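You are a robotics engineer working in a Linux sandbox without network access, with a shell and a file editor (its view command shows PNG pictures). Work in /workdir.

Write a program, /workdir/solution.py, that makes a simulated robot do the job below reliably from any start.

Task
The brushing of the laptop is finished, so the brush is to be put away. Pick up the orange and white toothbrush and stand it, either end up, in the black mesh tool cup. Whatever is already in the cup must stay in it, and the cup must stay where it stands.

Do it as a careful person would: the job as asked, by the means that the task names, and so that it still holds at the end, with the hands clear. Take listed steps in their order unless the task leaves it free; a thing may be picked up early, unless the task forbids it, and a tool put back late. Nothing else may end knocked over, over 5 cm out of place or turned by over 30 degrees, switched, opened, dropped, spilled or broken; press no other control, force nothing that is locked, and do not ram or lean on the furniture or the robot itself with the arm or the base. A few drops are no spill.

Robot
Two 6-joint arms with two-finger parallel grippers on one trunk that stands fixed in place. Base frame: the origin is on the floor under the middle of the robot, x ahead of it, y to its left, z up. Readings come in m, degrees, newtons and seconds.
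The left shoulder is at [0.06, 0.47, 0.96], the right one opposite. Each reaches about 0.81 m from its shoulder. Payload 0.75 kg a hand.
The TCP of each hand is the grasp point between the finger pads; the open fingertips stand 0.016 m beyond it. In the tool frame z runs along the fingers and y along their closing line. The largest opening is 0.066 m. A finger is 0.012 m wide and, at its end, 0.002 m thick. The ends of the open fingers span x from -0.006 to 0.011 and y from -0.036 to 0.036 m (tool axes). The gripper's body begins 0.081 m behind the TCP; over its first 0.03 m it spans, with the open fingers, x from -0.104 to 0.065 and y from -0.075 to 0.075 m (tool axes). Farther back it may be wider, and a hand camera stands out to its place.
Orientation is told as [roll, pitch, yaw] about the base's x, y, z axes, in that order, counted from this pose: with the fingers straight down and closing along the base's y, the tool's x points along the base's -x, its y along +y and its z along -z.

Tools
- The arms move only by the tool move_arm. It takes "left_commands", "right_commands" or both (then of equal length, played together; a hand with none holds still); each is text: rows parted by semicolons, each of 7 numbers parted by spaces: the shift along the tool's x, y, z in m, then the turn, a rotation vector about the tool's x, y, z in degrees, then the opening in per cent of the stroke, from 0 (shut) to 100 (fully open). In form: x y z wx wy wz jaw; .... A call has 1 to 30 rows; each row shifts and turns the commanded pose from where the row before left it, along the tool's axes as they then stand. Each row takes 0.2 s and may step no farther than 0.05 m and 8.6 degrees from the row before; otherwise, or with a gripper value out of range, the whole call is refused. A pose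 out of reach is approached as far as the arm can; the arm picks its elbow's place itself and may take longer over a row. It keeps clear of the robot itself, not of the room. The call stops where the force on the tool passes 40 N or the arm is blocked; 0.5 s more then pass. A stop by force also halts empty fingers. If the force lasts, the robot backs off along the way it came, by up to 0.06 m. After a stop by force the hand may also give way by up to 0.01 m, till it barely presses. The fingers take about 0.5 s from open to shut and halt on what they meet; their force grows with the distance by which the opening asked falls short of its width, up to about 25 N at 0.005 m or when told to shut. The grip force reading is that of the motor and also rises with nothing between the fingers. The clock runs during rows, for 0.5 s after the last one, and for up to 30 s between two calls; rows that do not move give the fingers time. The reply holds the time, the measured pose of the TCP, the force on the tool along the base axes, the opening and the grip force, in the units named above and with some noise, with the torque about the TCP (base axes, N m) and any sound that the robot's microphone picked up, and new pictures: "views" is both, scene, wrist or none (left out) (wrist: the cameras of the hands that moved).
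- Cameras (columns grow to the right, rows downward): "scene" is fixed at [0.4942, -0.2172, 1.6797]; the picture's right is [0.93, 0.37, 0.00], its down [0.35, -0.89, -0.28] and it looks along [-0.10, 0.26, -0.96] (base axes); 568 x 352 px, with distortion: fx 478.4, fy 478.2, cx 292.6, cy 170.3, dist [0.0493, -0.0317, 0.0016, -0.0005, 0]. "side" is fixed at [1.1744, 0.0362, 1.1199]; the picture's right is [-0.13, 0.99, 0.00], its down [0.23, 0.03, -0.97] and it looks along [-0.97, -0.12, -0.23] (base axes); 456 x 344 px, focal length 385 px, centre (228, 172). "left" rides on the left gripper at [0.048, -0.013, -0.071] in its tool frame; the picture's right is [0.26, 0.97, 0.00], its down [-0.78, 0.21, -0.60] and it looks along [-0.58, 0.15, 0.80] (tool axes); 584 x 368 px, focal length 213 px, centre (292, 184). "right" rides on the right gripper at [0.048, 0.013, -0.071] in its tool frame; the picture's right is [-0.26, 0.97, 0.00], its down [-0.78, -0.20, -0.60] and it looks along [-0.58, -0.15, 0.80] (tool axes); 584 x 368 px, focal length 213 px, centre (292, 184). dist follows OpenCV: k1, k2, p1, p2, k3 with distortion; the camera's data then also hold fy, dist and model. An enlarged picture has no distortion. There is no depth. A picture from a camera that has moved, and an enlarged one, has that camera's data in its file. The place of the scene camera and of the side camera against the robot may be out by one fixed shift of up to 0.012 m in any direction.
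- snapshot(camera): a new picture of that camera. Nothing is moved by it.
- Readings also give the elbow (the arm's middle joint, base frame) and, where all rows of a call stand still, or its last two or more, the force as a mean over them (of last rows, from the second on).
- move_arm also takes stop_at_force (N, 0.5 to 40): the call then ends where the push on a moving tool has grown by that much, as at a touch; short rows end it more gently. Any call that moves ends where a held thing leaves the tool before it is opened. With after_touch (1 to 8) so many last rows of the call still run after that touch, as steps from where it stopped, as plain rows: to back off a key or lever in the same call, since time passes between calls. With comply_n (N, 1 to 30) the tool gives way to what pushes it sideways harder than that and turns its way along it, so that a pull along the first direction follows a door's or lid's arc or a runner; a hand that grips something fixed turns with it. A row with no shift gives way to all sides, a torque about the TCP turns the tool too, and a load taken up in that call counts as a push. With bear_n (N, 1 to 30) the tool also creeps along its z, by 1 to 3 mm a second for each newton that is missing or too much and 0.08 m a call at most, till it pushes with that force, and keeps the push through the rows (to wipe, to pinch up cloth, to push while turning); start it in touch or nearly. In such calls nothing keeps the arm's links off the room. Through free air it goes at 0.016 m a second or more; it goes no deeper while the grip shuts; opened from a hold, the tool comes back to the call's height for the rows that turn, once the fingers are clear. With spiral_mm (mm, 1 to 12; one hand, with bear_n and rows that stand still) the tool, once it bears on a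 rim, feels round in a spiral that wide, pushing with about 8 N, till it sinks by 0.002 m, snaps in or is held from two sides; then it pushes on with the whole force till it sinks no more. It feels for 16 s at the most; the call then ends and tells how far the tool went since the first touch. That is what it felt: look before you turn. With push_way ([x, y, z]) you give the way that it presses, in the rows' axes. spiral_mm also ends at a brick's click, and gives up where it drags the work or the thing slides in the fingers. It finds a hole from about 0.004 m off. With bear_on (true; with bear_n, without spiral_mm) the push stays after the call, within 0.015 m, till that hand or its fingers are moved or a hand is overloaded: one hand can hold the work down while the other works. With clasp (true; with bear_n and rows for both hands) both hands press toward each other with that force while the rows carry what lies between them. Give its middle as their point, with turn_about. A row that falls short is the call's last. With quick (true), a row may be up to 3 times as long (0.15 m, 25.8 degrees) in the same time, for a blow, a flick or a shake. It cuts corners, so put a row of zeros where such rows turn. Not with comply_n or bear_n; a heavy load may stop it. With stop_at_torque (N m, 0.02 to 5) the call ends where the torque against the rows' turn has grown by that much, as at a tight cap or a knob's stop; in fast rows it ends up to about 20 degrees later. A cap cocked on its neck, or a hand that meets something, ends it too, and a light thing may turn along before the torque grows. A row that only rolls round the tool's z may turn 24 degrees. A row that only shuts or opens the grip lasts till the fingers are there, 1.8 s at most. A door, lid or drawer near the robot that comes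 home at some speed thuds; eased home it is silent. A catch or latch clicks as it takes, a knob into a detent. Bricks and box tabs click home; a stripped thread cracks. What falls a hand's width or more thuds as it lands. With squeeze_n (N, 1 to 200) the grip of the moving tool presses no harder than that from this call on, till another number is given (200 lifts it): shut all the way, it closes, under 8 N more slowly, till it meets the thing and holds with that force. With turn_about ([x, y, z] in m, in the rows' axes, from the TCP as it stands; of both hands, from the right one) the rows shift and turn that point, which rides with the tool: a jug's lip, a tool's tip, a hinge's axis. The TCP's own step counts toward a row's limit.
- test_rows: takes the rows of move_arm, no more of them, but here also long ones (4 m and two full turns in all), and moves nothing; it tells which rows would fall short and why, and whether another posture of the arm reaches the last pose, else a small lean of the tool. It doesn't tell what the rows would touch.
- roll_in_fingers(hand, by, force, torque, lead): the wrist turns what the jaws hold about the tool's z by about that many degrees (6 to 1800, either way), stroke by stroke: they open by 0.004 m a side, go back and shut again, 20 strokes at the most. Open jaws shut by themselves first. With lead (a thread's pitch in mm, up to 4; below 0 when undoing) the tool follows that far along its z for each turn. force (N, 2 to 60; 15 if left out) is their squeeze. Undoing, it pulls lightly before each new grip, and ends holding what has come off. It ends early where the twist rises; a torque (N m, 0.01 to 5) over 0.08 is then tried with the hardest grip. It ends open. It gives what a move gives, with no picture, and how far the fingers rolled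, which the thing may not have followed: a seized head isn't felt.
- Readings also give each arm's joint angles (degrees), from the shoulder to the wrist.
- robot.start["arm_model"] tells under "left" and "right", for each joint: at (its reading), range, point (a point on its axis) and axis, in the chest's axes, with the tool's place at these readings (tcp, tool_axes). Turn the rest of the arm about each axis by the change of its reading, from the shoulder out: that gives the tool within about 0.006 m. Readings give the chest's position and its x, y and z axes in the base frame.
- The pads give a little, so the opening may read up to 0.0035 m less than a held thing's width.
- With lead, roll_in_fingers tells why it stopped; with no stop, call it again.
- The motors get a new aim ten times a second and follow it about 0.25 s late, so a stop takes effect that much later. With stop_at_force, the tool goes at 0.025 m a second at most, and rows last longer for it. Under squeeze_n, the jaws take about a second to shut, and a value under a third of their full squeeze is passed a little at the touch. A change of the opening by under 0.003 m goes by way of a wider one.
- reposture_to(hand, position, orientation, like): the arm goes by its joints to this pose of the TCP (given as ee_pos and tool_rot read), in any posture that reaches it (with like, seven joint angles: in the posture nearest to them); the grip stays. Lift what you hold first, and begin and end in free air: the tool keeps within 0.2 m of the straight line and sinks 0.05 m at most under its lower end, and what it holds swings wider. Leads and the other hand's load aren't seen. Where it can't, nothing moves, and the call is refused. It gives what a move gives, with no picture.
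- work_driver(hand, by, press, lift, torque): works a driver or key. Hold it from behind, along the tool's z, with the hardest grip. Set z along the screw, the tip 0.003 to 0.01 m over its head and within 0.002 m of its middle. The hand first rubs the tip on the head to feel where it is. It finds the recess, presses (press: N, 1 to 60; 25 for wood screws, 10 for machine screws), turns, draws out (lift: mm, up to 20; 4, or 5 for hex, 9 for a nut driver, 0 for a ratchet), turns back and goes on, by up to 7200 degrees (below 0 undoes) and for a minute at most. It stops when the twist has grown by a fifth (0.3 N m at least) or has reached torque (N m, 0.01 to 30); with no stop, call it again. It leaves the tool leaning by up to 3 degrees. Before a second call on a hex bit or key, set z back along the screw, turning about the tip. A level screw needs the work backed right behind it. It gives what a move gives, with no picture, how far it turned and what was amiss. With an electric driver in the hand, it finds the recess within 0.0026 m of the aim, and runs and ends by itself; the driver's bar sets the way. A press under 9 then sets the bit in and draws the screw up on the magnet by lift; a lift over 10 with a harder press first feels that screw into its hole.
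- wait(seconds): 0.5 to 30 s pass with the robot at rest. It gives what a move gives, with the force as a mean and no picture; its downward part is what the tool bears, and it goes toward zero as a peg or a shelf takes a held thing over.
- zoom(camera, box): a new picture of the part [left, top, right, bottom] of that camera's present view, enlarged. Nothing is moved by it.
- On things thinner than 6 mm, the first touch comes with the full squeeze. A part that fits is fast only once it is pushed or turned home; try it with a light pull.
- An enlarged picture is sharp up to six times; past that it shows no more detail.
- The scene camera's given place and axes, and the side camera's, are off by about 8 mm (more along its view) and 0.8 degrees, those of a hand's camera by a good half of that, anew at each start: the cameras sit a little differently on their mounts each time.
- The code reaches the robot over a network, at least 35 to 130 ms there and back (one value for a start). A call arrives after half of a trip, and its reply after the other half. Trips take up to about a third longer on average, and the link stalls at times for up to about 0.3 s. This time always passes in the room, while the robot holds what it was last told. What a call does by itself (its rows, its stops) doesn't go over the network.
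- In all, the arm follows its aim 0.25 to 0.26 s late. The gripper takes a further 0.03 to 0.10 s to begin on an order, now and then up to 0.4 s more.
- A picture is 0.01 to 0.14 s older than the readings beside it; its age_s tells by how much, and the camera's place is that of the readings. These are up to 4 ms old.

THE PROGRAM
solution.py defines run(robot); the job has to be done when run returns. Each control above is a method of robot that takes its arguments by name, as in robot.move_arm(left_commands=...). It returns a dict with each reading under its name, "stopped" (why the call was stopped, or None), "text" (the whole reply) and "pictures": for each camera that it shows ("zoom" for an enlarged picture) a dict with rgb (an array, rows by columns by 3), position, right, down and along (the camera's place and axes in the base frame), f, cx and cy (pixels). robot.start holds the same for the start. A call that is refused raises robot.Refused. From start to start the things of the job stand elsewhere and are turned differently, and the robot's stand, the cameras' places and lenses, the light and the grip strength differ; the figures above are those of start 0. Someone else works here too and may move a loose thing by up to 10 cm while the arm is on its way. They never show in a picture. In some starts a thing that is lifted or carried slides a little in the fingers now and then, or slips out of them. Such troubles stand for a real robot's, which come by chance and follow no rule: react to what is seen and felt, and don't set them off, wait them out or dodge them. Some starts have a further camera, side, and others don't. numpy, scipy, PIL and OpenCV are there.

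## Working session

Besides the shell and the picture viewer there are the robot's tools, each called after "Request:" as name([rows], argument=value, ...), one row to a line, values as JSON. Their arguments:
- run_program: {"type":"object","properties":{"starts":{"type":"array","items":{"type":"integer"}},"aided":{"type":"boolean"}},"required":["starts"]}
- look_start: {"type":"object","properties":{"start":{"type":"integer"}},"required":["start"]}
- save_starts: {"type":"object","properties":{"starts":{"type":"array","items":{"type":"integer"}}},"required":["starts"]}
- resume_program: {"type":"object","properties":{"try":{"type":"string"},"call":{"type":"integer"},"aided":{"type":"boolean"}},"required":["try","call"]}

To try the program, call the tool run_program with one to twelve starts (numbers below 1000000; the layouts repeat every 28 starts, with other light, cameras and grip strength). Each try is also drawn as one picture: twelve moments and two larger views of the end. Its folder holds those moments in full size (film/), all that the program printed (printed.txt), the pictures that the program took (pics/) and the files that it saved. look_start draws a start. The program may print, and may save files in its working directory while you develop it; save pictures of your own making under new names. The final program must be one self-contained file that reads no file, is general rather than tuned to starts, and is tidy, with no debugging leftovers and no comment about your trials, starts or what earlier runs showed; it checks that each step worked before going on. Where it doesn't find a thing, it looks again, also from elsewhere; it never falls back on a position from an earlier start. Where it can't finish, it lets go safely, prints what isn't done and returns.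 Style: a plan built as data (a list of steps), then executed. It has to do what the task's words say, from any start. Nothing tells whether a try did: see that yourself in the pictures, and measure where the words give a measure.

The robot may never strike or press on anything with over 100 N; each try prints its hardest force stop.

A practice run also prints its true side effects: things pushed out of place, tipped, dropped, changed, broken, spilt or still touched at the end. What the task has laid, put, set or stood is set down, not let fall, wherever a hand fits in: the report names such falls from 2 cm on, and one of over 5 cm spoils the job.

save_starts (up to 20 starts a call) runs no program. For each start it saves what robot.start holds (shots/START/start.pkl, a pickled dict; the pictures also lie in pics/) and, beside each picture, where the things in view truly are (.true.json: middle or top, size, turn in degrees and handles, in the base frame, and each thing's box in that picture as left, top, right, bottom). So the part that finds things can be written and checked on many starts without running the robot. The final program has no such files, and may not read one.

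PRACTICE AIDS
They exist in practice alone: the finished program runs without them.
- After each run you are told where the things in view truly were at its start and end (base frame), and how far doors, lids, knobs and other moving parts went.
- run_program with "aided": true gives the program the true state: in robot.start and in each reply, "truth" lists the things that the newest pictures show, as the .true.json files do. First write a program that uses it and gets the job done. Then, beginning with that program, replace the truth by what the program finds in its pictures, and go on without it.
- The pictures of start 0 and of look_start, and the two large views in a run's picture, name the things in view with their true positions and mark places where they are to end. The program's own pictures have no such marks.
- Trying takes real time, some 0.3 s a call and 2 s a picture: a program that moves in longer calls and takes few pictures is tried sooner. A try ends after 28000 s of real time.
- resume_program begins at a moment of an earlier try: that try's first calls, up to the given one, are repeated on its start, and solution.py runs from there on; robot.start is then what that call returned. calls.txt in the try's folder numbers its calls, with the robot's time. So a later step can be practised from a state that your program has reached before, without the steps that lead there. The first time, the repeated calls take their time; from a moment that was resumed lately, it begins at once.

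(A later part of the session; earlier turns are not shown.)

```bash
cd /workdir; cat > /tmp/l.py <<'E'
import json,pickle,glob,numpy as np
for i in range(40):
    s=pickle.load(open(f'shots/{i}/start.pkl','rb'))
    th={}
    for c in s['pictures']:
        for t in json.load(open(f'shots/{i}/pics/000_{c}.true.json'))['things']:
            th.setdefault(t['name'],t)
    print(i,list(s['pictures']), s['pictures']['scene']['rgb'].shape, np.round(s['pictures']['scene']['position'],2), 'L',s['left_ee_pos'],'R',s['right_ee_pos'], s['chest position'], s['arm_model']['left']['point'][1])
    for n,t in th.items():
        if 'key' in n or 'touchpad' in n: continue
        print('     ',n,t['centre'],t.get('size'),t.get('yaw'),t.get('tilt'),t.get('foot_top_z'))
E
python3 /tmp/l.py
```

```text
0 ['scene', 'right', 'left', 'side'] (352, 568, 3) [ 0.49 -0.22  1.68] L [0.2756, 0.0905, 1.0773] R [0.311, -0.1692, 1.0578] [-0.0, -0.0001, 0.96] [0.06, 0.47, 0.0]
      orange toothbrush [0.583, -0.02, 0.777] [0.19, 0.015, 0.019] -177.0 83 [0.767, 0.787]
      mesh tool cup [0.53, -0.13, 0.82] [0.088, 0.088, 0.101] -90.0 0 [0.77, 0.871]
      teal precision screwdriver [0.524, -0.146, 0.84] [0.014, 0.014, 0.156] -98.0 33 [0.769, 0.91]
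      grey precision screwdriver [0.54, -0.123, 0.83] [0.011, 0.011, 0.139] -143.0 36 [0.77, 0.891]
      wad of old tape [0.519, -0.211, 0.775] None None None None
1 ['scene', 'right', 'left', 'side'] (352, 568, 3) [0.69 0.   1.64] L [0.2801, 0.0746, 1.0863] R [0.315, -0.1627, 1.0984] [-0.0, -0.0, 0.9602] [0.06, 0.47, 0.0]
      orange toothbrush [0.532, -0.018, 0.777] [0.19, 0.015, 0.019] -15.0 83 [0.767, 0.787]
      mesh tool cup [0.53, -0.13, 0.82] [0.088, 0.088, 0.101] -90.0 0 [0.77, 0.871]
      teal precision screwdriver [0.524, -0.146, 0.84] [0.014, 0.014, 0.156] -98.0 33 [0.769, 0.91]
      grey precision screwdriver [0.54, -0.123, 0.83] [0.011, 0.011, 0.139] -143.0 36 [0.77, 0.891]
      wad of old tape [0.519, -0.211, 0.775] None None None None
2 ['scene', 'right', 'left', 'side'] (352, 568, 3) [0.15 0.08 1.98] L [0.284, 0.0607, 1.0885] R [0.3532, -0.2242, 1.0566] [-0.0, -0.0, 0.9597] [0.06, 0.47, 0.0]
      orange toothbrush [0.513, -0.031, 0.777] [0.19, 0.015, 0.019] -22.0 83 [0.767, 0.787]
      mesh tool cup [0.53, -0.13, 0.82] [0.088, 0.088, 0.101] -90.0 0 [0.77, 0.871]
      teal precision screwdriver [0.524, -0.146, 0.84] [0.014, 0.014, 0.156] -98.0 33 [0.769, 0.91]
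      grey precision screwdriver [0.54, -0.123, 0.83] [0.011, 0.011, 0.139] -143.0 36 [0.77, 0.891]
      wad of old tape [0.519, -0.211, 0.775] None None None None
3 ['scene', 'right', 'left', 'side'] (352, 568, 3) [0.61 0.04 1.67] L [0.2771, 0.0842, 1.0563] R [0.3177, -0.156, 1.0569] [-0.0, -0.0001, 0.9601] [0.06, 0.47, 0.0]
      orange toothbrush [0.551, 0.029, 0.777] [0.19, 0.015, 0.019] -163.0 83 [0.767, 0.787]
      mesh tool cup [0.53, -0.13, 0.82] [0.088, 0.088, 0.101] -90.0 0 [0.77, 0.871]
      teal precision screwdriver [0.524, -0.146, 0.84] [0.014, 0.014, 0.156] -98.0 33 [0.769, 0.91]
      grey precision screwdriver [0.54, -0.123, 0.83] [0.011, 0.011, 0.139] -143.0 36 [0.77, 0.891]
      wad of old tape [0.519, -0.211, 0.775] None None None None
4 ['scene', 'right', 'left', 'side'] (352, 568, 3) [ 0.55 -0.03  1.7 ] L [0.2832, 0.0632, 1.0555] R [0.3134, -0.1649, 1.0578] [-0.0, 0.0, 0.96] [0.06, 0.47, 0.0]
      orange toothbrush [0.57, 0.039, 0.777] [0.19, 0.015, 0.019] 175.0 83 [0.767, 0.787]
      mesh tool cup [0.53, -0.13, 0.82] [0.088, 0.088, 0.101] -90.0 0 [0.77, 0.871]
      teal precision screwdriver [0.524, -0.146, 0.84] [0.014, 0.014, 0.156] -98.0 33 [0.769, 0.91]
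      grey precision screwdriver [0.54, -0.123, 0.83] [0.011, 0.011, 0.139] -143.0 36 [0.77, 0.891]
      wad of old tape [0.519, -0.211, 0.775] None None None None
5 ['scene', 'right', 'left', 'side'] (352, 568, 3) [ 0.55 -0.33  1.64] L [0.2735, 0.097, 1.0566] R [0.3354, -0.25, 1.058] [-0.0001, -0.0, 0.9598] [0.06, 0.47, 0.0]
      orange toothbrush [0.535, -0.027, 0.779] [0.19, 0.015, 0.019] -180.0 1 [0.768, 0.79]
      mesh tool cup [0.53, -0.13, 0.82] [0.088, 0.088, 0.101] -90.0 0 [0.77, 0.871]
      teal precision screwdriver [0.524, -0.146, 0.84] [0.014, 0.014, 0.156] -98.0 33 [0.769, 0.91]
      grey precision screwdriver [0.54, -0.123, 0.83] [0.011, 0.011, 0.139] -143.0 36 [0.77, 0.891]
      wad of old tape [0.519, -0.211, 0.775] None None None None
6 ['scene', 'right', 'left', 'side'] (352, 568, 3) [ 0.56 -0.19  1.69] L [0.2831, 0.0645, 1.0569] R [0.3436, -0.2383, 1.085] [-0.0002, -0.0, 0.96] [0.06, 0.47, 0.0]
      orange toothbrush [0.592, -0.011, 0.777] [0.19, 0.015, 0.019] 31.0 83 [0.767, 0.787]
      mesh tool cup [0.58, -0.13, 0.82] [0.088, 0.088, 0.101] -90.0 0 [0.77, 0.871]
      teal precision screwdriver [0.574, -0.146, 0.84] [0.014, 0.014, 0.156] -98.0 33 [0.769, 0.91]
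      grey precision screwdriver [0.59, -0.123, 0.83] [0.011, 0.011, 0.139] -143.0 36 [0.77, 0.891]
      wad of old tape [0.569, -0.211, 0.775] None None None None
7 ['scene', 'right', 'left', 'side'] (352, 568, 3) [ 0.6  -0.07  1.68] L [0.3305, 0.1285, 1.0571] R [0.3078, -0.1751, 1.0583] [0.0001, -0.0001, 0.9598] [0.06, 0.47, 0.0]
      orange toothbrush [0.551, -0.018, 0.777] [0.19, 0.015, 0.019] -13.0 83 [0.767, 0.787]
      mesh tool cup [0.53, -0.13, 0.82] [0.088, 0.088, 0.101] -90.0 0 [0.77, 0.871]
      teal precision screwdriver [0.524, -0.146, 0.84] [0.014, 0.014, 0.156] -98.0 33 [0.769, 0.91]
      grey precision screwdriver [0.54, -0.123, 0.83] [0.011, 0.011, 0.139] -143.0 36 [0.77, 0.891]
      wad of old tape [0.519, -0.211, 0.775] None None None None
8 ['scene', 'right', 'left', 'side'] (352, 568, 3) [0.68 0.33 1.97] L [0.2757, 0.0905, 1.0561] R [0.3117, -0.1687, 1.0578] [0.0, -0.0001, 0.9601] [0.06, 0.47, 0.0]
      orange toothbrush [0.582, 0.047, 0.777] [0.19, 0.015, 0.019] 8.0 83 [0.767, 0.787]
      mesh tool cup [0.58, -0.08, 0.82] [0.088, 0.088, 0.101] -90.0 0 [0.77, 0.871]
      teal precision screwdriver [0.574, -0.096, 0.84] [0.014, 0.014, 0.156] -98.0 33 [0.769, 0.91]
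      grey precision screwdriver [0.59, -0.073, 0.83] [0.011, 0.011, 0.139] -143.0 36 [0.77, 0.891]
      wad of old tape [0.569, -0.161, 0.775] None None None None
9 ['scene', 'right', 'left', 'side'] (352, 568, 3) [ 0.55 -0.3   1.65] L [0.2854, 0.0544, 1.0556] R [0.3129, -0.1658, 1.1166] [-0.0001, -0.0001, 0.9599] [0.06, 0.47, 0.0]
      orange toothbrush [0.574, -0.023, 0.777] [0.19, 0.015, 0.019] -1.0 83 [0.767, 0.787]
      mesh tool cup [0.53, -0.13, 0.82] [0.088, 0.088, 0.101] -90.0 0 [0.77, 0.871]
      teal precision screwdriver [0.524, -0.146, 0.84] [0.014, 0.014, 0.156] -98.0 33 [0.769, 0.91]
      grey precision screwdriver [0.54, -0.123, 0.83] [0.011, 0.011, 0.139] -143.0 36 [0.77, 0.891]
      wad of old tape [0.519, -0.211, 0.775] None None None None
10 ['scene', 'right', 'left', 'side'] (352, 568, 3) [0.66 0.18 1.67] L [0.3139, 0.164, 1.0572] R [0.2644, -0.1202, 1.098] [-0.0, -0.0, 0.9599] [0.06, 0.47, 0.0]
      orange toothbrush [0.589, 0.089, 0.779] [0.19, 0.015, 0.019] 179.0 1 [0.768, 0.79]
      mesh tool cup [0.58, -0.08, 0.82] [0.088, 0.088, 0.101] -90.0 0 [0.77, 0.871]
      teal precision screwdriver [0.574, -0.096, 0.84] [0.014, 0.014, 0.156] -98.0 33 [0.769, 0.91]
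      grey precision screwdriver [0.59, -0.073, 0.83] [0.011, 0.011, 0.139] -143.0 36 [0.77, 0.891]
11 ['scene', 'right', 'left', 'side'] (352, 568, 3) [ 0.55 -0.24  1.65] L [0.285, 0.054, 1.0554] R [0.3155, -0.1604, 1.057] [-0.0001, 0.0003, 0.96] [0.06, 0.47, 0.0]
      orange toothbrush [0.527, -0.036, 0.777] [0.19, 0.015, 0.019] -18.0 83 [0.767, 0.787]
      mesh tool cup [0.53, -0.13, 0.82] [0.088, 0.088, 0.101] -90.0 0 [0.77, 0.871]
      teal precision screwdriver [0.524, -0.146, 0.84] [0.014, 0.014, 0.156] -98.0 33 [0.769, 0.91]
      grey precision screwdriver [0.54, -0.123, 0.83] [0.011, 0.011, 0.139] -143.0 36 [0.77, 0.891]
      wad of old tape [0.519, -0.211, 0.775] None None None None
12 ['scene', 'right', 'left', 'side'] (352, 568, 3) [ 0.52 -0.24  1.67] L [0.286, 0.051, 1.0765] R [0.2942, -0.1981, 1.1374] [0.0001, 0.0, 0.9599] [0.06, 0.47, 0.0]
      orange toothbrush [0.541, -0.005, 0.777] [0.19, 0.015, 0.019] -160.0 83 [0.767, 0.787]
      mesh tool cup [0.53, -0.13, 0.82] [0.088, 0.088, 0.101] -90.0 0 [0.77, 0.871]
      teal precision screwdriver [0.524, -0.146, 0.84] [0.014, 0.014, 0.156] -98.0 33 [0.769, 0.91]
      grey precision screwdriver [0.54, -0.123, 0.83] [0.011, 0.011, 0.139] -143.0 36 [0.77, 0.891]
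13 ['scene', 'right', 'left', 'side'] (352, 568, 3) [0.5  0.14 1.65] L [0.2848, 0.0556, 1.0564] R [0.295, -0.196, 1.1004] [0.0001, -0.0, 0.9601] [0.06, 0.47, 0.0]
      orange toothbrush [0.521, -0.032, 0.777] [0.19, 0.015, 0.019] 5.0 83 [0.767, 0.787]
      mesh tool cup [0.53, -0.13, 0.82] [0.088, 0.088, 0.101] -90.0 0 [0.77, 0.871]
      teal precision screwdriver [0.524, -0.146, 0.84] [0.014, 0.014, 0.156] -98.0 33 [0.769, 0.91]
      grey precision screwdriver [0.54, -0.123, 0.83] [0.011, 0.011, 0.139] -143.0 36 [0.77, 0.891]
      wad of old tape [0.519, -0.211, 0.775] None None None None
14 ['scene', 'right', 'left', 'side'] (352, 568, 3) [ 0.55 -0.06  1.68] L [0.2789, 0.0809, 1.0558] R [0.3135, -0.164, 1.0568] [-0.0001, 0.0, 0.9601] [0.06, 0.47, 0.0]
      orange toothbrush [0.538, 0.005, 0.777] [0.19, 0.015, 0.019] 20.0 83 [0.767, 0.787]
      mesh tool cup [0.53, -0.13, 0.82] [0.088, 0.088, 0.101] -90.0 0 [0.77, 0.871]
      teal precision screwdriver [0.524, -0.146, 0.84] [0.014, 0.014, 0.156] -98.0 33 [0.769, 0.91]
      grey precision screwdriver [0.54, -0.123, 0.83] [0.011, 0.011, 0.139] -143.0 36 [0.77, 0.891]
      wad of old tape [0.519, -0.211, 0.775] None None None None
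15 ['scene', 'right', 'left', 'side'] (352, 568, 3) [ 0.65 -0.11  1.68] L [0.2809, 0.0716, 1.0564] R [0.3519, -0.2263, 1.0788] [0.0001, 0.0003, 0.9598] [0.06, 0.47, 0.0]
      orange toothbrush [0.588, -0.006, 0.777] [0.19, 0.015, 0.019] 14.0 83 [0.767, 0.787]
      mesh tool cup [0.53, -0.13, 0.82] [0.088, 0.088, 0.101] -90.0 0 [0.77, 0.871]
      teal precision screwdriver [0.524, -0.146, 0.84] [0.014, 0.014, 0.156] -98.0 33 [0.769, 0.91]
      grey precision screwdriver [0.54, -0.123, 0.83] [0.011, 0.011, 0.139] -143.0 36 [0.77, 0.891]
      wad of old tape [0.519, -0.211, 0.775] None None None None
16 ['scene', 'right', 'left', 'side'] (352, 568, 3) [0.54 0.15 1.67] L [0.2803, 0.075, 1.0858] R [0.3016, -0.1853, 1.0795] [0.0, -0.0, 0.96] [0.06, 0.47, 0.0]
      orange toothbrush [0.574, 0.01, 0.777] [0.19, 0.015, 0.019] -166.0 83 [0.767, 0.787]
      mesh tool cup [0.53, -0.13, 0.82] [0.088, 0.088, 0.101] -90.0 0 [0.77, 0.871]
      teal precision screwdriver [0.524, -0.146, 0.84] [0.014, 0.014, 0.156] -98.0 33 [0.769, 0.91]
      grey precision screwdriver [0.54, -0.123, 0.83] [0.011, 0.011, 0.139] -143.0 36 [0.77, 0.891]
      wad of old tape [0.519, -0.211, 0.775] None None None None
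17 ['scene', 'right', 'left', 'side'] (352, 568, 3) [ 0.65 -0.03  1.67] L [0.2778, 0.083, 1.0568] R [0.301, -0.187, 1.1214] [-0.0001, -0.0, 0.96] [0.06, 0.47, 0.0]
      orange toothbrush [0.553, -0.023, 0.777] [0.19, 0.015, 0.019] 18.0 83 [0.767, 0.787]
      mesh tool cup [0.53, -0.13, 0.82] [0.088, 0.088, 0.101] -90.0 0 [0.77, 0.871]
      teal precision screwdriver [0.524, -0.146, 0.84] [0.014, 0.014, 0.156] -98.0 33 [0.769, 0.91]
      grey precision screwdriver [0.54, -0.123, 0.83] [0.011, 0.011, 0.139] -143.0 36 [0.77, 0.891]
18 ['scene', 'right', 'left', 'side'] (352, 568, 3) [0.56 0.21 1.64] L [0.2744, 0.0944, 1.0979] R [0.3619, -0.21, 1.0576] [0.0, -0.0, 0.96] [0.06, 0.47, 0.0]
      orange toothbrush [0.566, 0.022, 0.777] [0.19, 0.015, 0.019] -165.0 83 [0.767, 0.787]
      mesh tool cup [0.53, -0.13, 0.82] [0.088, 0.088, 0.101] -90.0 0 [0.77, 0.871]
      teal precision screwdriver [0.524, -0.146, 0.84] [0.014, 0.014, 0.156] -98.0 33 [0.769, 0.91]
      grey precision screwdriver [0.54, -0.123, 0.83] [0.011, 0.011, 0.139] -143.0 36 [0.77, 0.891]
      wad of old tape [0.519, -0.211, 0.775] None None None None
19 ['scene', 'right', 'left', 'side'] (352, 568, 3) [ 0.56 -0.09  1.7 ] L [0.3311, 0.1255, 1.0562] R [0.2932, -0.199, 1.1319] [0.0001, 0.0002, 0.9598] [0.06, 0.47, 0.0]
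      orange toothbrush [0.587, -0.014, 0.777] [0.19, 0.015, 0.019] 11.0 83 [0.767, 0.787]
      mesh tool cup [0.58, -0.13, 0.82] [0.088, 0.088, 0.101] -90.0 0 [0.77, 0.871]
      teal precision screwdriver [0.574, -0.146, 0.84] [0.014, 0.014, 0.156] -98.0 33 [0.769, 0.91]
20 ['scene', 'right', 'left', 'side'] (352, 568, 3) [ 0.63 -0.03  1.67] L [0.2821, 0.0682, 1.0565] R [0.3064, -0.1782, 1.0842] [-0.0001, 0.0001, 0.96] [0.06, 0.47, 0.0]
      orange toothbrush [0.554, -0.002, 0.777] [0.19, 0.015, 0.019] 172.0 83 [0.767, 0.787]
      mesh tool cup [0.53, -0.13, 0.82] [0.088, 0.088, 0.101] -90.0 0 [0.77, 0.871]
      teal precision screwdriver [0.524, -0.146, 0.84] [0.014, 0.014, 0.156] -98.0 33 [0.769, 0.91]
      grey precision screwdriver [0.54, -0.123, 0.83] [0.011, 0.011, 0.139] -143.0 36 [0.77, 0.891]
      wad of old tape [0.519, -0.211, 0.775] None None None None
21 ['scene', 'right', 'left', 'side'] (352, 568, 3) [ 0.49 -0.13  1.7 ] L [0.276, 0.0915, 1.1066] R [0.3429, -0.2402, 1.0927] [0.0001, 0.0001, 0.9599] [0.06, 0.47, 0.0]
      orange toothbrush [0.571, -0.022, 0.777] [0.19, 0.015, 0.019] -2.0 83 [0.767, 0.787]
      mesh tool cup [0.53, -0.13, 0.82] [0.088, 0.088, 0.101] -90.0 0 [0.77, 0.871]
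      teal precision screwdriver [0.524, -0.146, 0.84] [0.014, 0.014, 0.156] -98.0 33 [0.769, 0.91]
      grey precision screwdriver [0.54, -0.123, 0.83] [0.011, 0.011, 0.139] -143.0 36 [0.77, 0.891]
      wad of old tape [0.519, -0.211, 0.775] None None None None
22 ['scene', 'right', 'left', 'side'] (352, 568, 3) [ 0.53 -0.01  1.71] L [0.2755, 0.0919, 1.101] R [0.3601, -0.2125, 1.0575] [0.0001, -0.0, 0.96] [0.06, 0.47, 0.0]
      orange toothbrush [0.598, -0.023, 0.777] [0.19, 0.015, 0.019] 172.0 83 [0.767, 0.787]
      mesh tool cup [0.58, -0.13, 0.82] [0.088, 0.088, 0.101] -90.0 0 [0.77, 0.871]
      teal precision screwdriver [0.574, -0.146, 0.84] [0.014, 0.014, 0.156] -98.0 33 [0.769, 0.91]
      grey precision screwdriver [0.59, -0.123, 0.83] [0.011, 0.011, 0.139] -143.0 36 [0.77, 0.891]
      wad of old tape [0.569, -0.211, 0.775] None None None None
23 ['scene', 'right', 'left', 'side'] (352, 568, 3) [ 0.57 -0.15  1.7 ] L [0.2823, 0.065, 1.0862] R [0.3633, -0.2612, 1.0578] [0.0002, -0.0001, 0.96] [0.06, 0.47, 0.0]
      orange toothbrush [0.593, -0.026, 0.777] [0.19, 0.015, 0.019] 0.0 83 [0.767, 0.787]
      mesh tool cup [0.58, -0.13, 0.82] [0.088, 0.088, 0.101] -90.0 0 [0.77, 0.871]
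      teal precision screwdriver [0.574, -0.146, 0.84] [0.014, 0.014, 0.156] -98.0 33 [0.769, 0.91]
      grey precision screwdriver [0.59, -0.123, 0.83] [0.011, 0.011, 0.139] -143.0 36 [0.77, 0.891]
      wad of old tape [0.569, -0.211, 0.775] None None None None
24 ['scene', 'right', 'left', 'side'] (352, 568, 3) [0.44 0.12 1.68] L [0.2766, 0.089, 1.0565] R [0.3014, -0.1862, 1.1054] [-0.0001, -0.0, 0.9599] [0.06, 0.47, 0.0]
      orange toothbrush [0.589, -0.006, 0.777] [0.19, 0.015, 0.019] 166.0 83 [0.767, 0.787]
      mesh tool cup [0.53, -0.13, 0.82] [0.088, 0.088, 0.101] -90.0 0 [0.77, 0.871]
      teal precision screwdriver [0.524, -0.146, 0.84] [0.014, 0.014, 0.156] -98.0 33 [0.769, 0.91]
      grey precision screwdriver [0.54, -0.123, 0.83] [0.011, 0.011, 0.139] -143.0 36 [0.77, 0.891]
      wad of old tape [0.519, -0.211, 0.775] None None None None
25 ['scene', 'right', 'left', 'side'] (352, 568, 3) [ 0.48 -0.02  1.7 ] L [0.2748, 0.0948, 1.0573] R [0.3375, -0.2468, 1.1075] [-0.0001, 0.0, 0.9598] [0.06, 0.47, 0.0]
      orange toothbrush [0.571, -0.025, 0.777] [0.19, 0.015, 0.019] 8.0 83 [0.767, 0.787]
      mesh tool cup [0.53, -0.13, 0.82] [0.088, 0.088, 0.101] -90.0 0 [0.77, 0.871]
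      teal precision screwdriver [0.524, -0.146, 0.84] [0.014, 0.014, 0.156] -98.0 33 [0.769, 0.91]
      grey precision screwdriver [0.54, -0.123, 0.83] [0.011, 0.011, 0.139] -143.0 36 [0.77, 0.891]
      wad of old tape [0.519, -0.211, 0.775] None None None None
26 ['scene', 'right', 'left', 'side'] (352, 568, 3) [ 0.55 -0.11  1.68] L [0.2805, 0.0751, 1.057] R [0.3369, -0.2481, 1.1106] [-0.0001, -0.0001, 0.9599] [0.06, 0.47, 0.0]
      orange toothbrush [0.544, -0.017, 0.777] [0.19, 0.015, 0.019] 20.0 83 [0.767, 0.787]
      mesh tool cup [0.53, -0.13, 0.82] [0.088, 0.088, 0.101] -90.0 0 [0.77, 0.871]
      teal precision screwdriver [0.524, -0.146, 0.84] [0.014, 0.014, 0.156] -98.0 33 [0.769, 0.91]
      grey precision screwdriver [0.54, -0.123, 0.83] [0.011, 0.011, 0.139] -143.0 36 [0.77, 0.891]
      wad of old tape [0.519, -0.211, 0.775] None None None None
27 ['scene', 'right', 'left', 'side'] (352, 568, 3) [ 0.58 -0.1   1.68] L [0.3235, 0.1444, 1.0564] R [0.3211, -0.1486, 1.0574] [-0.0002, 0.0001, 0.9598] [0.06, 0.47, 0.0]
      orange toothbrush [0.589, 0.04, 0.779] [0.19, 0.015, 0.019] 177.0 1 [0.768, 0.79]
      mesh tool cup [0.58, -0.13, 0.82] [0.088, 0.088, 0.101] -90.0 0 [0.77, 0.871]
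      teal precision screwdriver [0.574, -0.146, 0.84] [0.014, 0.014, 0.156] -98.0 33 [0.769, 0.91]
      grey precision screwdriver [0.59, -0.123, 0.83] [0.011, 0.011, 0.139] -143.0 36 [0.77, 0.891]
      wad of old tape [0.569, -0.211, 0.775] None None None None
28 ['scene', 'right', 'left', 'side'] (352, 568, 3) [ 0.62 -0.12  1.69] L [0.2865, 0.0467, 1.0562] R [0.3563, -0.22, 1.0578] [-0.0, -0.0, 0.9601] [0.06, 0.47, 0.0]
      orange toothbrush [0.583, -0.02, 0.777] [0.19, 0.015, 0.019] -177.0 83 [0.767, 0.787]
      mesh tool cup [0.53, -0.13, 0.82] [0.088, 0.088, 0.101] -90.0 0 [0.77, 0.871]
      teal precision screwdriver [0.524, -0.146, 0.84] [0.014, 0.014, 0.156] -98.0 33 [0.769, 0.91]
      grey precision screwdriver [0.54, -0.123, 0.83] [0.011, 0.011, 0.139] -143.0 36 [0.77, 0.891]
      wad of old tape [0.519, -0.211, 0.775] None None None None
29 ['scene', 'right', 'left', 'side'] (352, 568, 3) [ 0.61 -0.24  1.65] L [0.2802, 0.0743, 1.0565] R [0.3637, -0.2076, 1.0569] [-0.0002, 0.0001, 0.96] [0.06, 0.47, 0.0]
      orange toothbrush [0.532, -0.018, 0.777] [0.19, 0.015, 0.019] -15.0 83 [0.767, 0.787]
      mesh tool cup [0.53, -0.13, 0.82] [0.088, 0.088, 0.101] -90.0 0 [0.77, 0.871]
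      teal precision screwdriver [0.524, -0.146, 0.84] [0.014, 0.014, 0.156] -98.0 33 [0.769, 0.91]
      grey precision screwdriver [0.54, -0.123, 0.83] [0.011, 0.011, 0.139] -143.0 36 [0.77, 0.891]
      wad of old tape [0.519, -0.211, 0.775] None None None None
30 ['scene', 'right', 'left', 'side'] (352, 568, 3) [0.57 0.09 1.66] L [0.3315, 0.1251, 1.0564] R [0.2994, -0.1897, 1.1085] [0.0002, -0.0, 0.9599] [0.06, 0.47, 0.0]
      orange toothbrush [0.513, -0.031, 0.777] [0.19, 0.015, 0.019] -22.0 83 [0.767, 0.787]
      mesh tool cup [0.53, -0.13, 0.82] [0.088, 0.088, 0.101] -90.0 0 [0.77, 0.871]
      teal precision screwdriver [0.524, -0.146, 0.84] [0.014, 0.014, 0.156] -98.0 33 [0.769, 0.91]
      grey precision screwdriver [0.54, -0.123, 0.83] [0.011, 0.011, 0.139] -143.0 36 [0.77, 0.891]
31 ['scene', 'right', 'left', 'side'] (352, 568, 3) [0.59 0.11 1.66] L [0.3308, 0.1247, 1.0566] R [0.3615, -0.2096, 1.0569] [-0.0002, 0.0, 0.9599] [0.06, 0.47, 0.0]
      orange toothbrush [0.551, 0.029, 0.777] [0.19, 0.015, 0.019] -163.0 83 [0.767, 0.787]
      mesh tool cup [0.53, -0.13, 0.82] [0.088, 0.088, 0.101] -90.0 0 [0.77, 0.871]
      teal precision screwdriver [0.524, -0.146, 0.84] [0.014, 0.014, 0.156] -98.0 33 [0.769, 0.91]
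      grey precision screwdriver [0.54, -0.123, 0.83] [0.011, 0.011, 0.139] -143.0 36 [0.77, 0.891]
      wad of old tape [0.519, -0.211, 0.775] None None None None
32 ['scene', 'right', 'left', 'side'] (352, 568, 3) [0.65 0.09 1.67] L [0.2682, 0.1109, 1.0884] R [0.315, -0.1619, 1.0573] [0.0002, -0.0, 0.9601] [0.06, 0.47, 0.0]
      orange toothbrush [0.57, 0.039, 0.777] [0.19, 0.015, 0.019] 175.0 83 [0.767, 0.787]
      mesh tool cup [0.53, -0.13, 0.82] [0.088, 0.088, 0.101] -90.0 0 [0.77, 0.871]
      teal precision screwdriver [0.524, -0.146, 0.84] [0.014, 0.014, 0.156] -98.0 33 [0.769, 0.91]
      grey precision screwdriver [0.54, -0.123, 0.83] [0.011, 0.011, 0.139] -143.0 36 [0.77, 0.891]
      wad of old tape [0.519, -0.211, 0.775] None None None None
33 ['scene', 'right', 'left', 'side'] (352, 568, 3) [ 0.57 -0.16  1.67] L [0.2768, 0.0874, 1.0559] R [0.3027, -0.1844, 1.1331] [-0.0001, -0.0, 0.9599] [0.06, 0.47, 0.0]
      orange toothbrush [0.535, -0.027, 0.779] [0.19, 0.015, 0.019] -180.0 1 [0.768, 0.79]
      mesh tool cup [0.53, -0.13, 0.82] [0.088, 0.088, 0.101] -90.0 0 [0.77, 0.871]
      teal precision screwdriver [0.524, -0.146, 0.84] [0.014, 0.014, 0.156] -98.0 33 [0.769, 0.91]
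      grey precision screwdriver [0.54, -0.123, 0.83] [0.011, 0.011, 0.139] -143.0 36 [0.77, 0.891]
34 ['scene', 'right', 'left', 'side'] (352, 568, 3) [ 0.69 -0.13  1.67] L [0.2845, 0.0577, 1.0565] R [0.2607, -0.1267, 1.1084] [0.0001, -0.0001, 0.96] [0.06, 0.47, 0.0]
      orange toothbrush [0.592, -0.011, 0.777] [0.19, 0.015, 0.019] 31.0 83 [0.767, 0.787]
      mesh tool cup [0.58, -0.13, 0.82] [0.088, 0.088, 0.101] -90.0 0 [0.77, 0.871]
      teal precision screwdriver [0.574, -0.146, 0.84] [0.014, 0.014, 0.156] -98.0 33 [0.769, 0.91]
      grey precision screwdriver [0.59, -0.123, 0.83] [0.011, 0.011, 0.139] -143.0 36 [0.77, 0.891]
35 ['scene', 'right', 'left', 'side'] (352, 568, 3) [0.62 0.01 1.67] L [0.3318, 0.1244, 1.0566] R [0.3107, -0.1696, 1.0581] [-0.0, -0.0, 0.96] [0.06, 0.47, 0.0]
      orange toothbrush [0.551, -0.018, 0.777] [0.19, 0.015, 0.019] -13.0 83 [0.767, 0.787]
      mesh tool cup [0.53, -0.13, 0.82] [0.088, 0.088, 0.101] -90.0 0 [0.77, 0.871]
      teal precision screwdriver [0.524, -0.146, 0.84] [0.014, 0.014, 0.156] -98.0 33 [0.769, 0.91]
      grey precision screwdriver [0.54, -0.123, 0.83] [0.011, 0.011, 0.139] -143.0 36 [0.77, 0.891]
      wad of old tape [0.519, -0.211, 0.775] None None None None
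36 ['scene', 'right', 'left', 'side'] (352, 568, 3) [ 0.59 -0.02  1.69] L [0.3314, 0.1256, 1.0561] R [0.3175, -0.1576, 1.0573] [0.0001, -0.0001, 0.96] [0.06, 0.47, 0.0]
      orange toothbrush [0.582, 0.047, 0.777] [0.19, 0.015, 0.019] 8.0 83 [0.767, 0.787]
      mesh tool cup [0.58, -0.08, 0.82] [0.088, 0.088, 0.101] -90.0 0 [0.77, 0.871]
      teal precision screwdriver [0.574, -0.096, 0.84] [0.014, 0.014, 0.156] -98.0 33 [0.769, 0.91]
      grey precision screwdriver [0.59, -0.073, 0.83] [0.011, 0.011, 0.139] -143.0 36 [0.77, 0.891]
      wad of old tape [0.569, -0.161, 0.775] None None None None
37 ['scene', 'right', 'left', 'side'] (352, 568, 3) [ 0.57 -0.18  1.69] L [0.2824, 0.0672, 1.056] R [0.3584, -0.2157, 1.0573] [0.0, 0.0002, 0.9601] [0.06, 0.47, 0.0]
      orange toothbrush [0.574, -0.023, 0.777] [0.19, 0.015, 0.019] -1.0 83 [0.767, 0.787]
      mesh tool cup [0.53, -0.13, 0.82] [0.088, 0.088, 0.101] -90.0 0 [0.77, 0.871]
      teal precision screwdriver [0.524, -0.146, 0.84] [0.014, 0.014, 0.156] -98.0 33 [0.769, 0.91]
      grey precision screwdriver [0.54, -0.123, 0.83] [0.011, 0.011, 0.139] -143.0 36 [0.77, 0.891]
      wad of old tape [0.519, -0.211, 0.775] None None None None
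38 ['scene', 'right', 'left', 'side'] (352, 568, 3) [ 0.62 -0.07  1.69] L [0.3239, 0.1437, 1.057] R [0.3146, -0.1635, 1.0955] [0.0001, 0.0002, 0.9599] [0.06, 0.47, 0.0]
      orange toothbrush [0.589, 0.089, 0.779] [0.19, 0.015, 0.019] 179.0 1 [0.768, 0.79]
      mesh tool cup [0.58, -0.08, 0.82] [0.088, 0.088, 0.101] -90.0 0 [0.77, 0.871]
      teal precision screwdriver [0.574, -0.096, 0.84] [0.014, 0.014, 0.156] -98.0 33 [0.769, 0.91]
      grey precision screwdriver [0.59, -0.073, 0.83] [0.011, 0.011, 0.139] -143.0 36 [0.77, 0.891]
      wad of old tape [0.569, -0.161, 0.775] None None None None
39 ['scene', 'right', 'left', 'side'] (352, 568, 3) [ 0.57 -0.23  1.65] L [0.2786, 0.0816, 1.0561] R [0.296, -0.1948, 1.1079] [0.0001, 0.0, 0.96] [0.06, 0.47, 0.0]
      orange toothbrush [0.527, -0.036, 0.777] [0.19, 0.015, 0.019] -18.0 83 [0.767, 0.787]
      mesh tool cup [0.53, -0.13, 0.82] [0.088, 0.088, 0.101] -90.0 0 [0.77, 0.871]
      teal precision screwdriver [0.524, -0.146, 0.84] [0.014, 0.014, 0.156] -98.0 33 [0.769, 0.91]
      grey precision screwdriver [0.54, -0.123, 0.83] [0.011, 0.011, 0.139] -143.0 36 [0.77, 0.891]
      wad of old tape [0.519, -0.211, 0.775] None None None None
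```

```bash
cd /workdir; mkdir -p dev; cat > dev/sheet.py <<'E'
import sys,pickle,numpy as np
from PIL import Image, ImageDraw
def sheet(ims,cols,out,labels=None,scale=1):
    w=max(i.shape[1] for i in ims);h=max(i.shape[0] for i in ims)
    rows=(len(ims)+cols-1)//cols
    S=Image.new('RGB',(w*cols,h*rows))
    for k,i in enumerate(ims):
        im=Image.fromarray(i)
        if labels: ImageDraw.Draw(im).text((3,3),str(labels[k]),fill=(255,0,255))
        S.paste(im,((k%cols)*w,(k//cols)*h))
    if scale!=1: S=S.resize((int(S.width*scale),int(S.height*scale)),Image.LANCZOS)
    S.save(out)
if __name__=='__main__':
    cam=sys.argv[1]; ids=[int(a) for a in sys.argv[3:]]
    sheet([pickle.load(open(f'shots/{i}/start.pkl','rb'))['pictures'][cam]['rgb'] for i in ids],3,sys.argv[2],ids)
E
python3 dev/sheet.py scene /tmp/a.png 0 1 2 3 4 5 6 7 8 9 10 11; python3 dev/sheet.py scene /tmp/b.png 12 13 14 15 16 17 18 19 20 21 22 23
```

```text
(no output)
```

View /tmp/a.png

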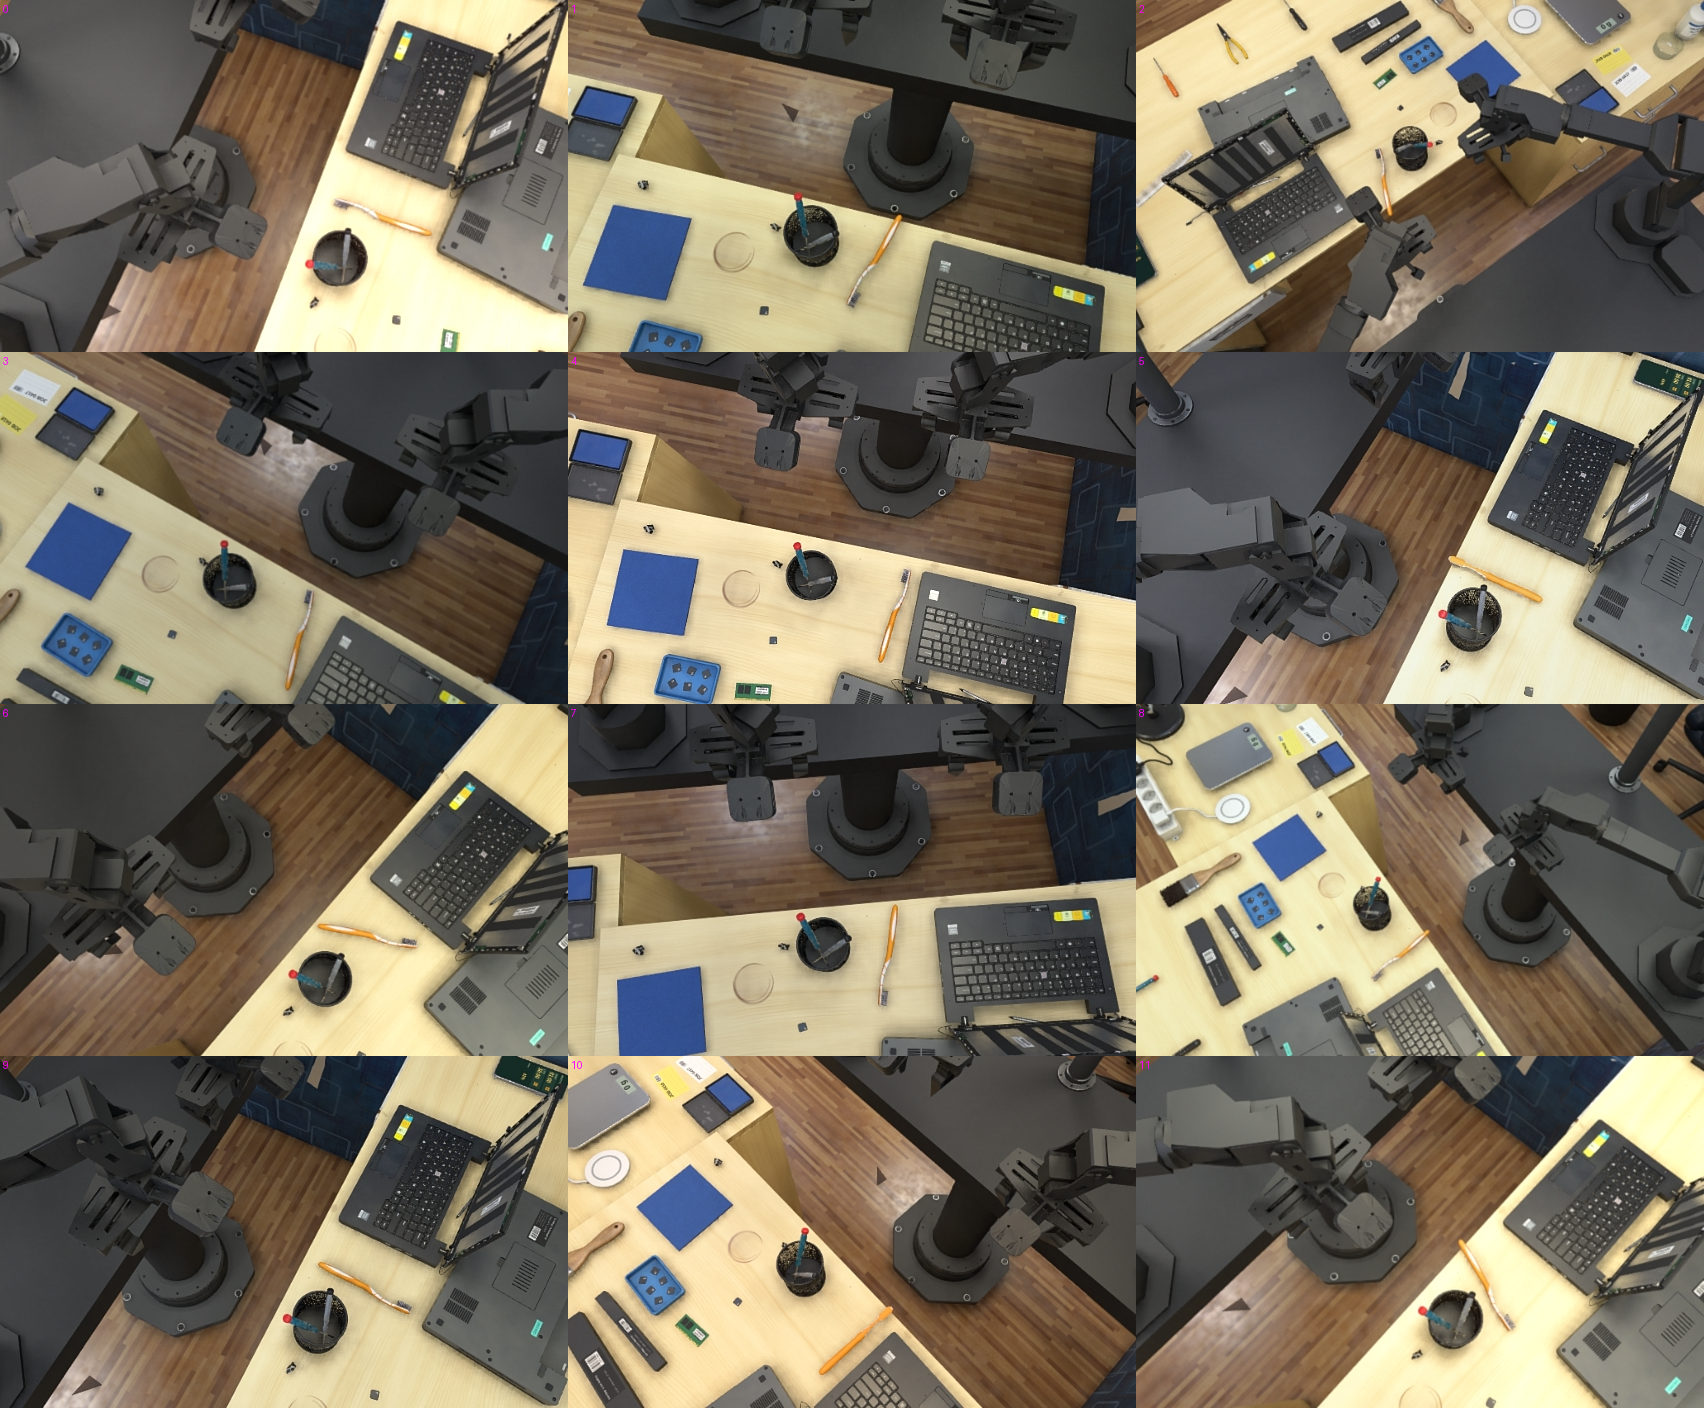

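View /tmp/b.png

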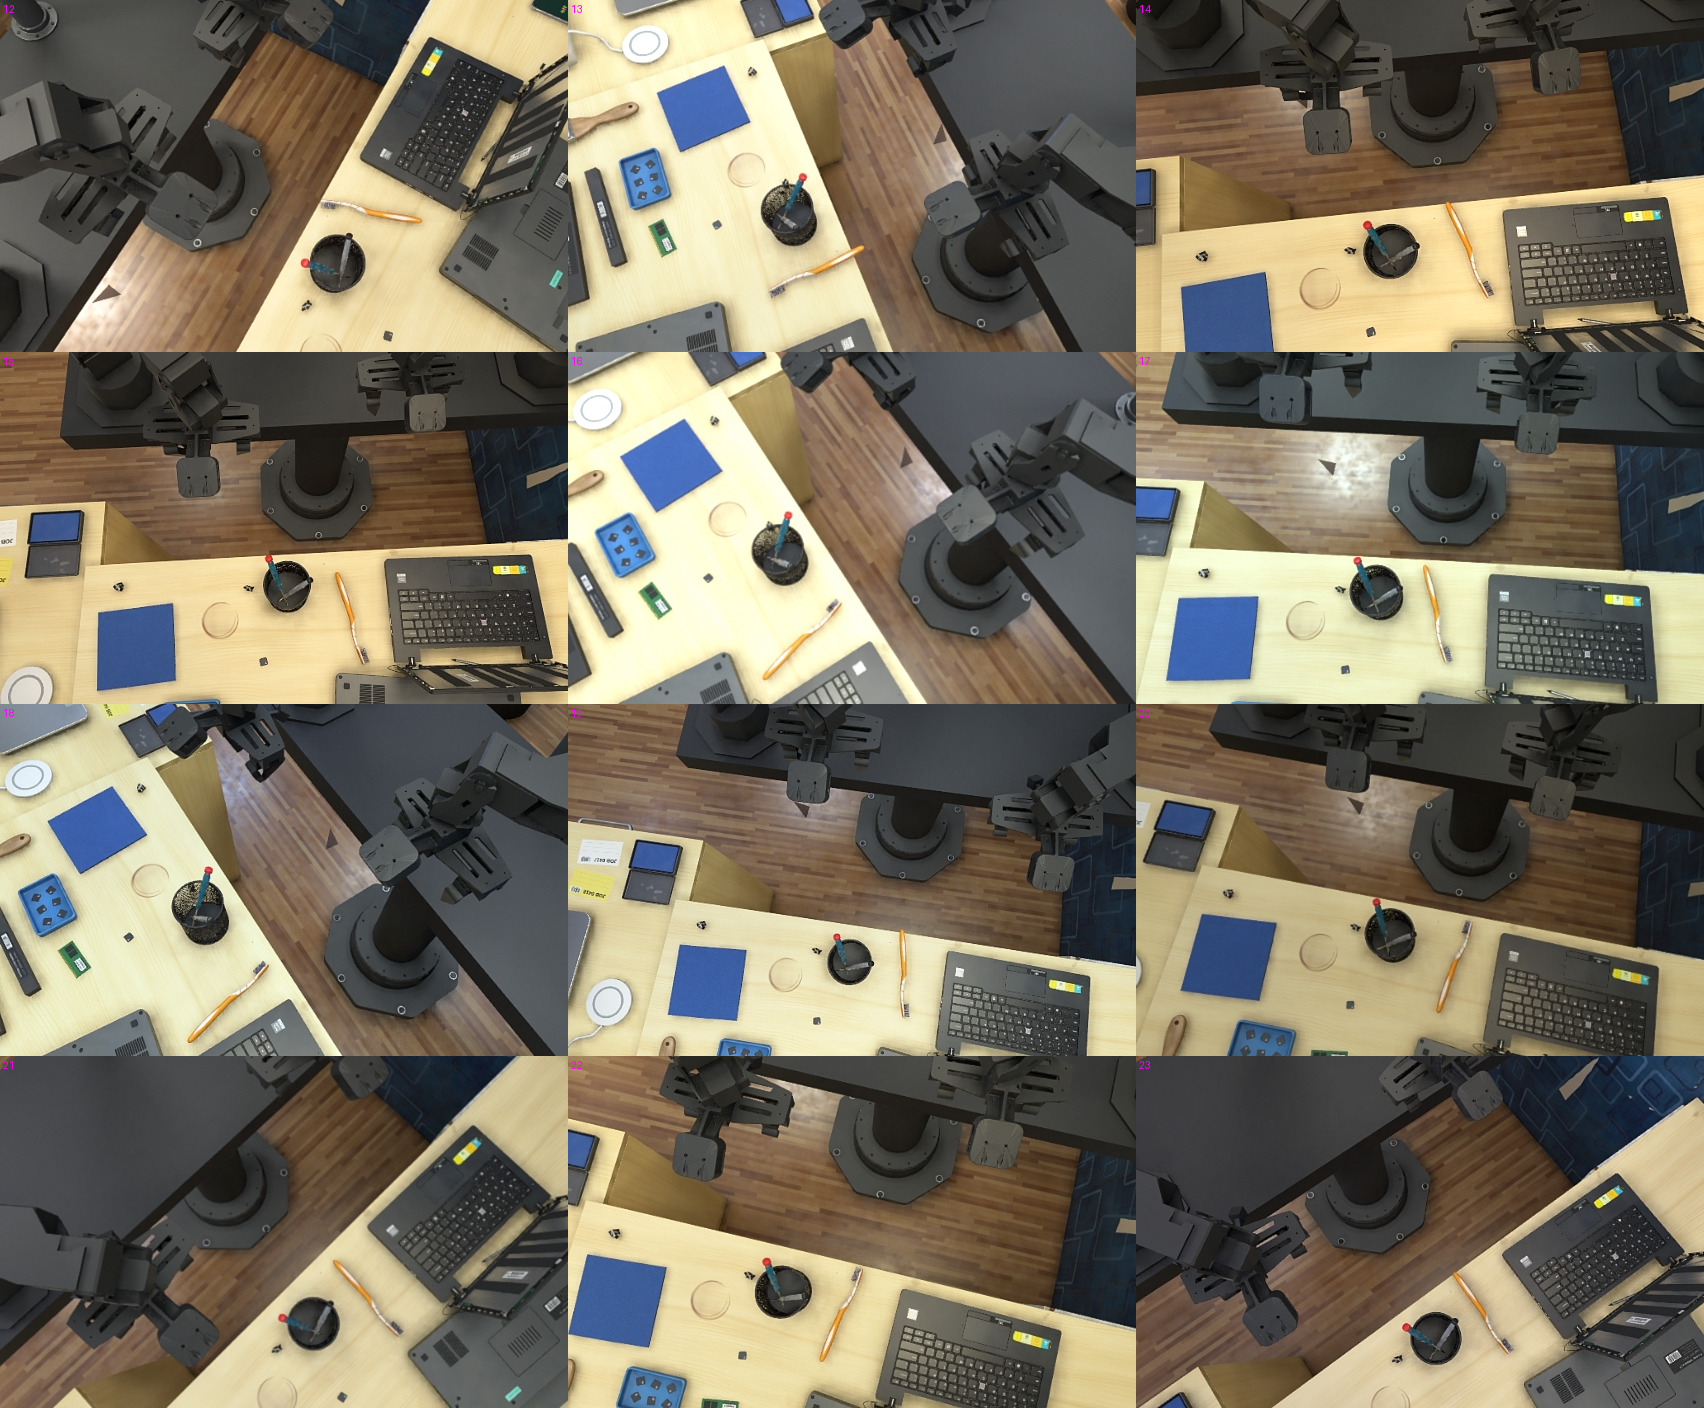

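```bash
cd /workdir; python3 dev/sheet.py side /tmp/a.png 0 1 2 3 4 5 6 7 8 9 10 11; python3 dev/sheet.py right /tmp/b.png 0 1 2 3 4 5
```

```text
(no output)
```

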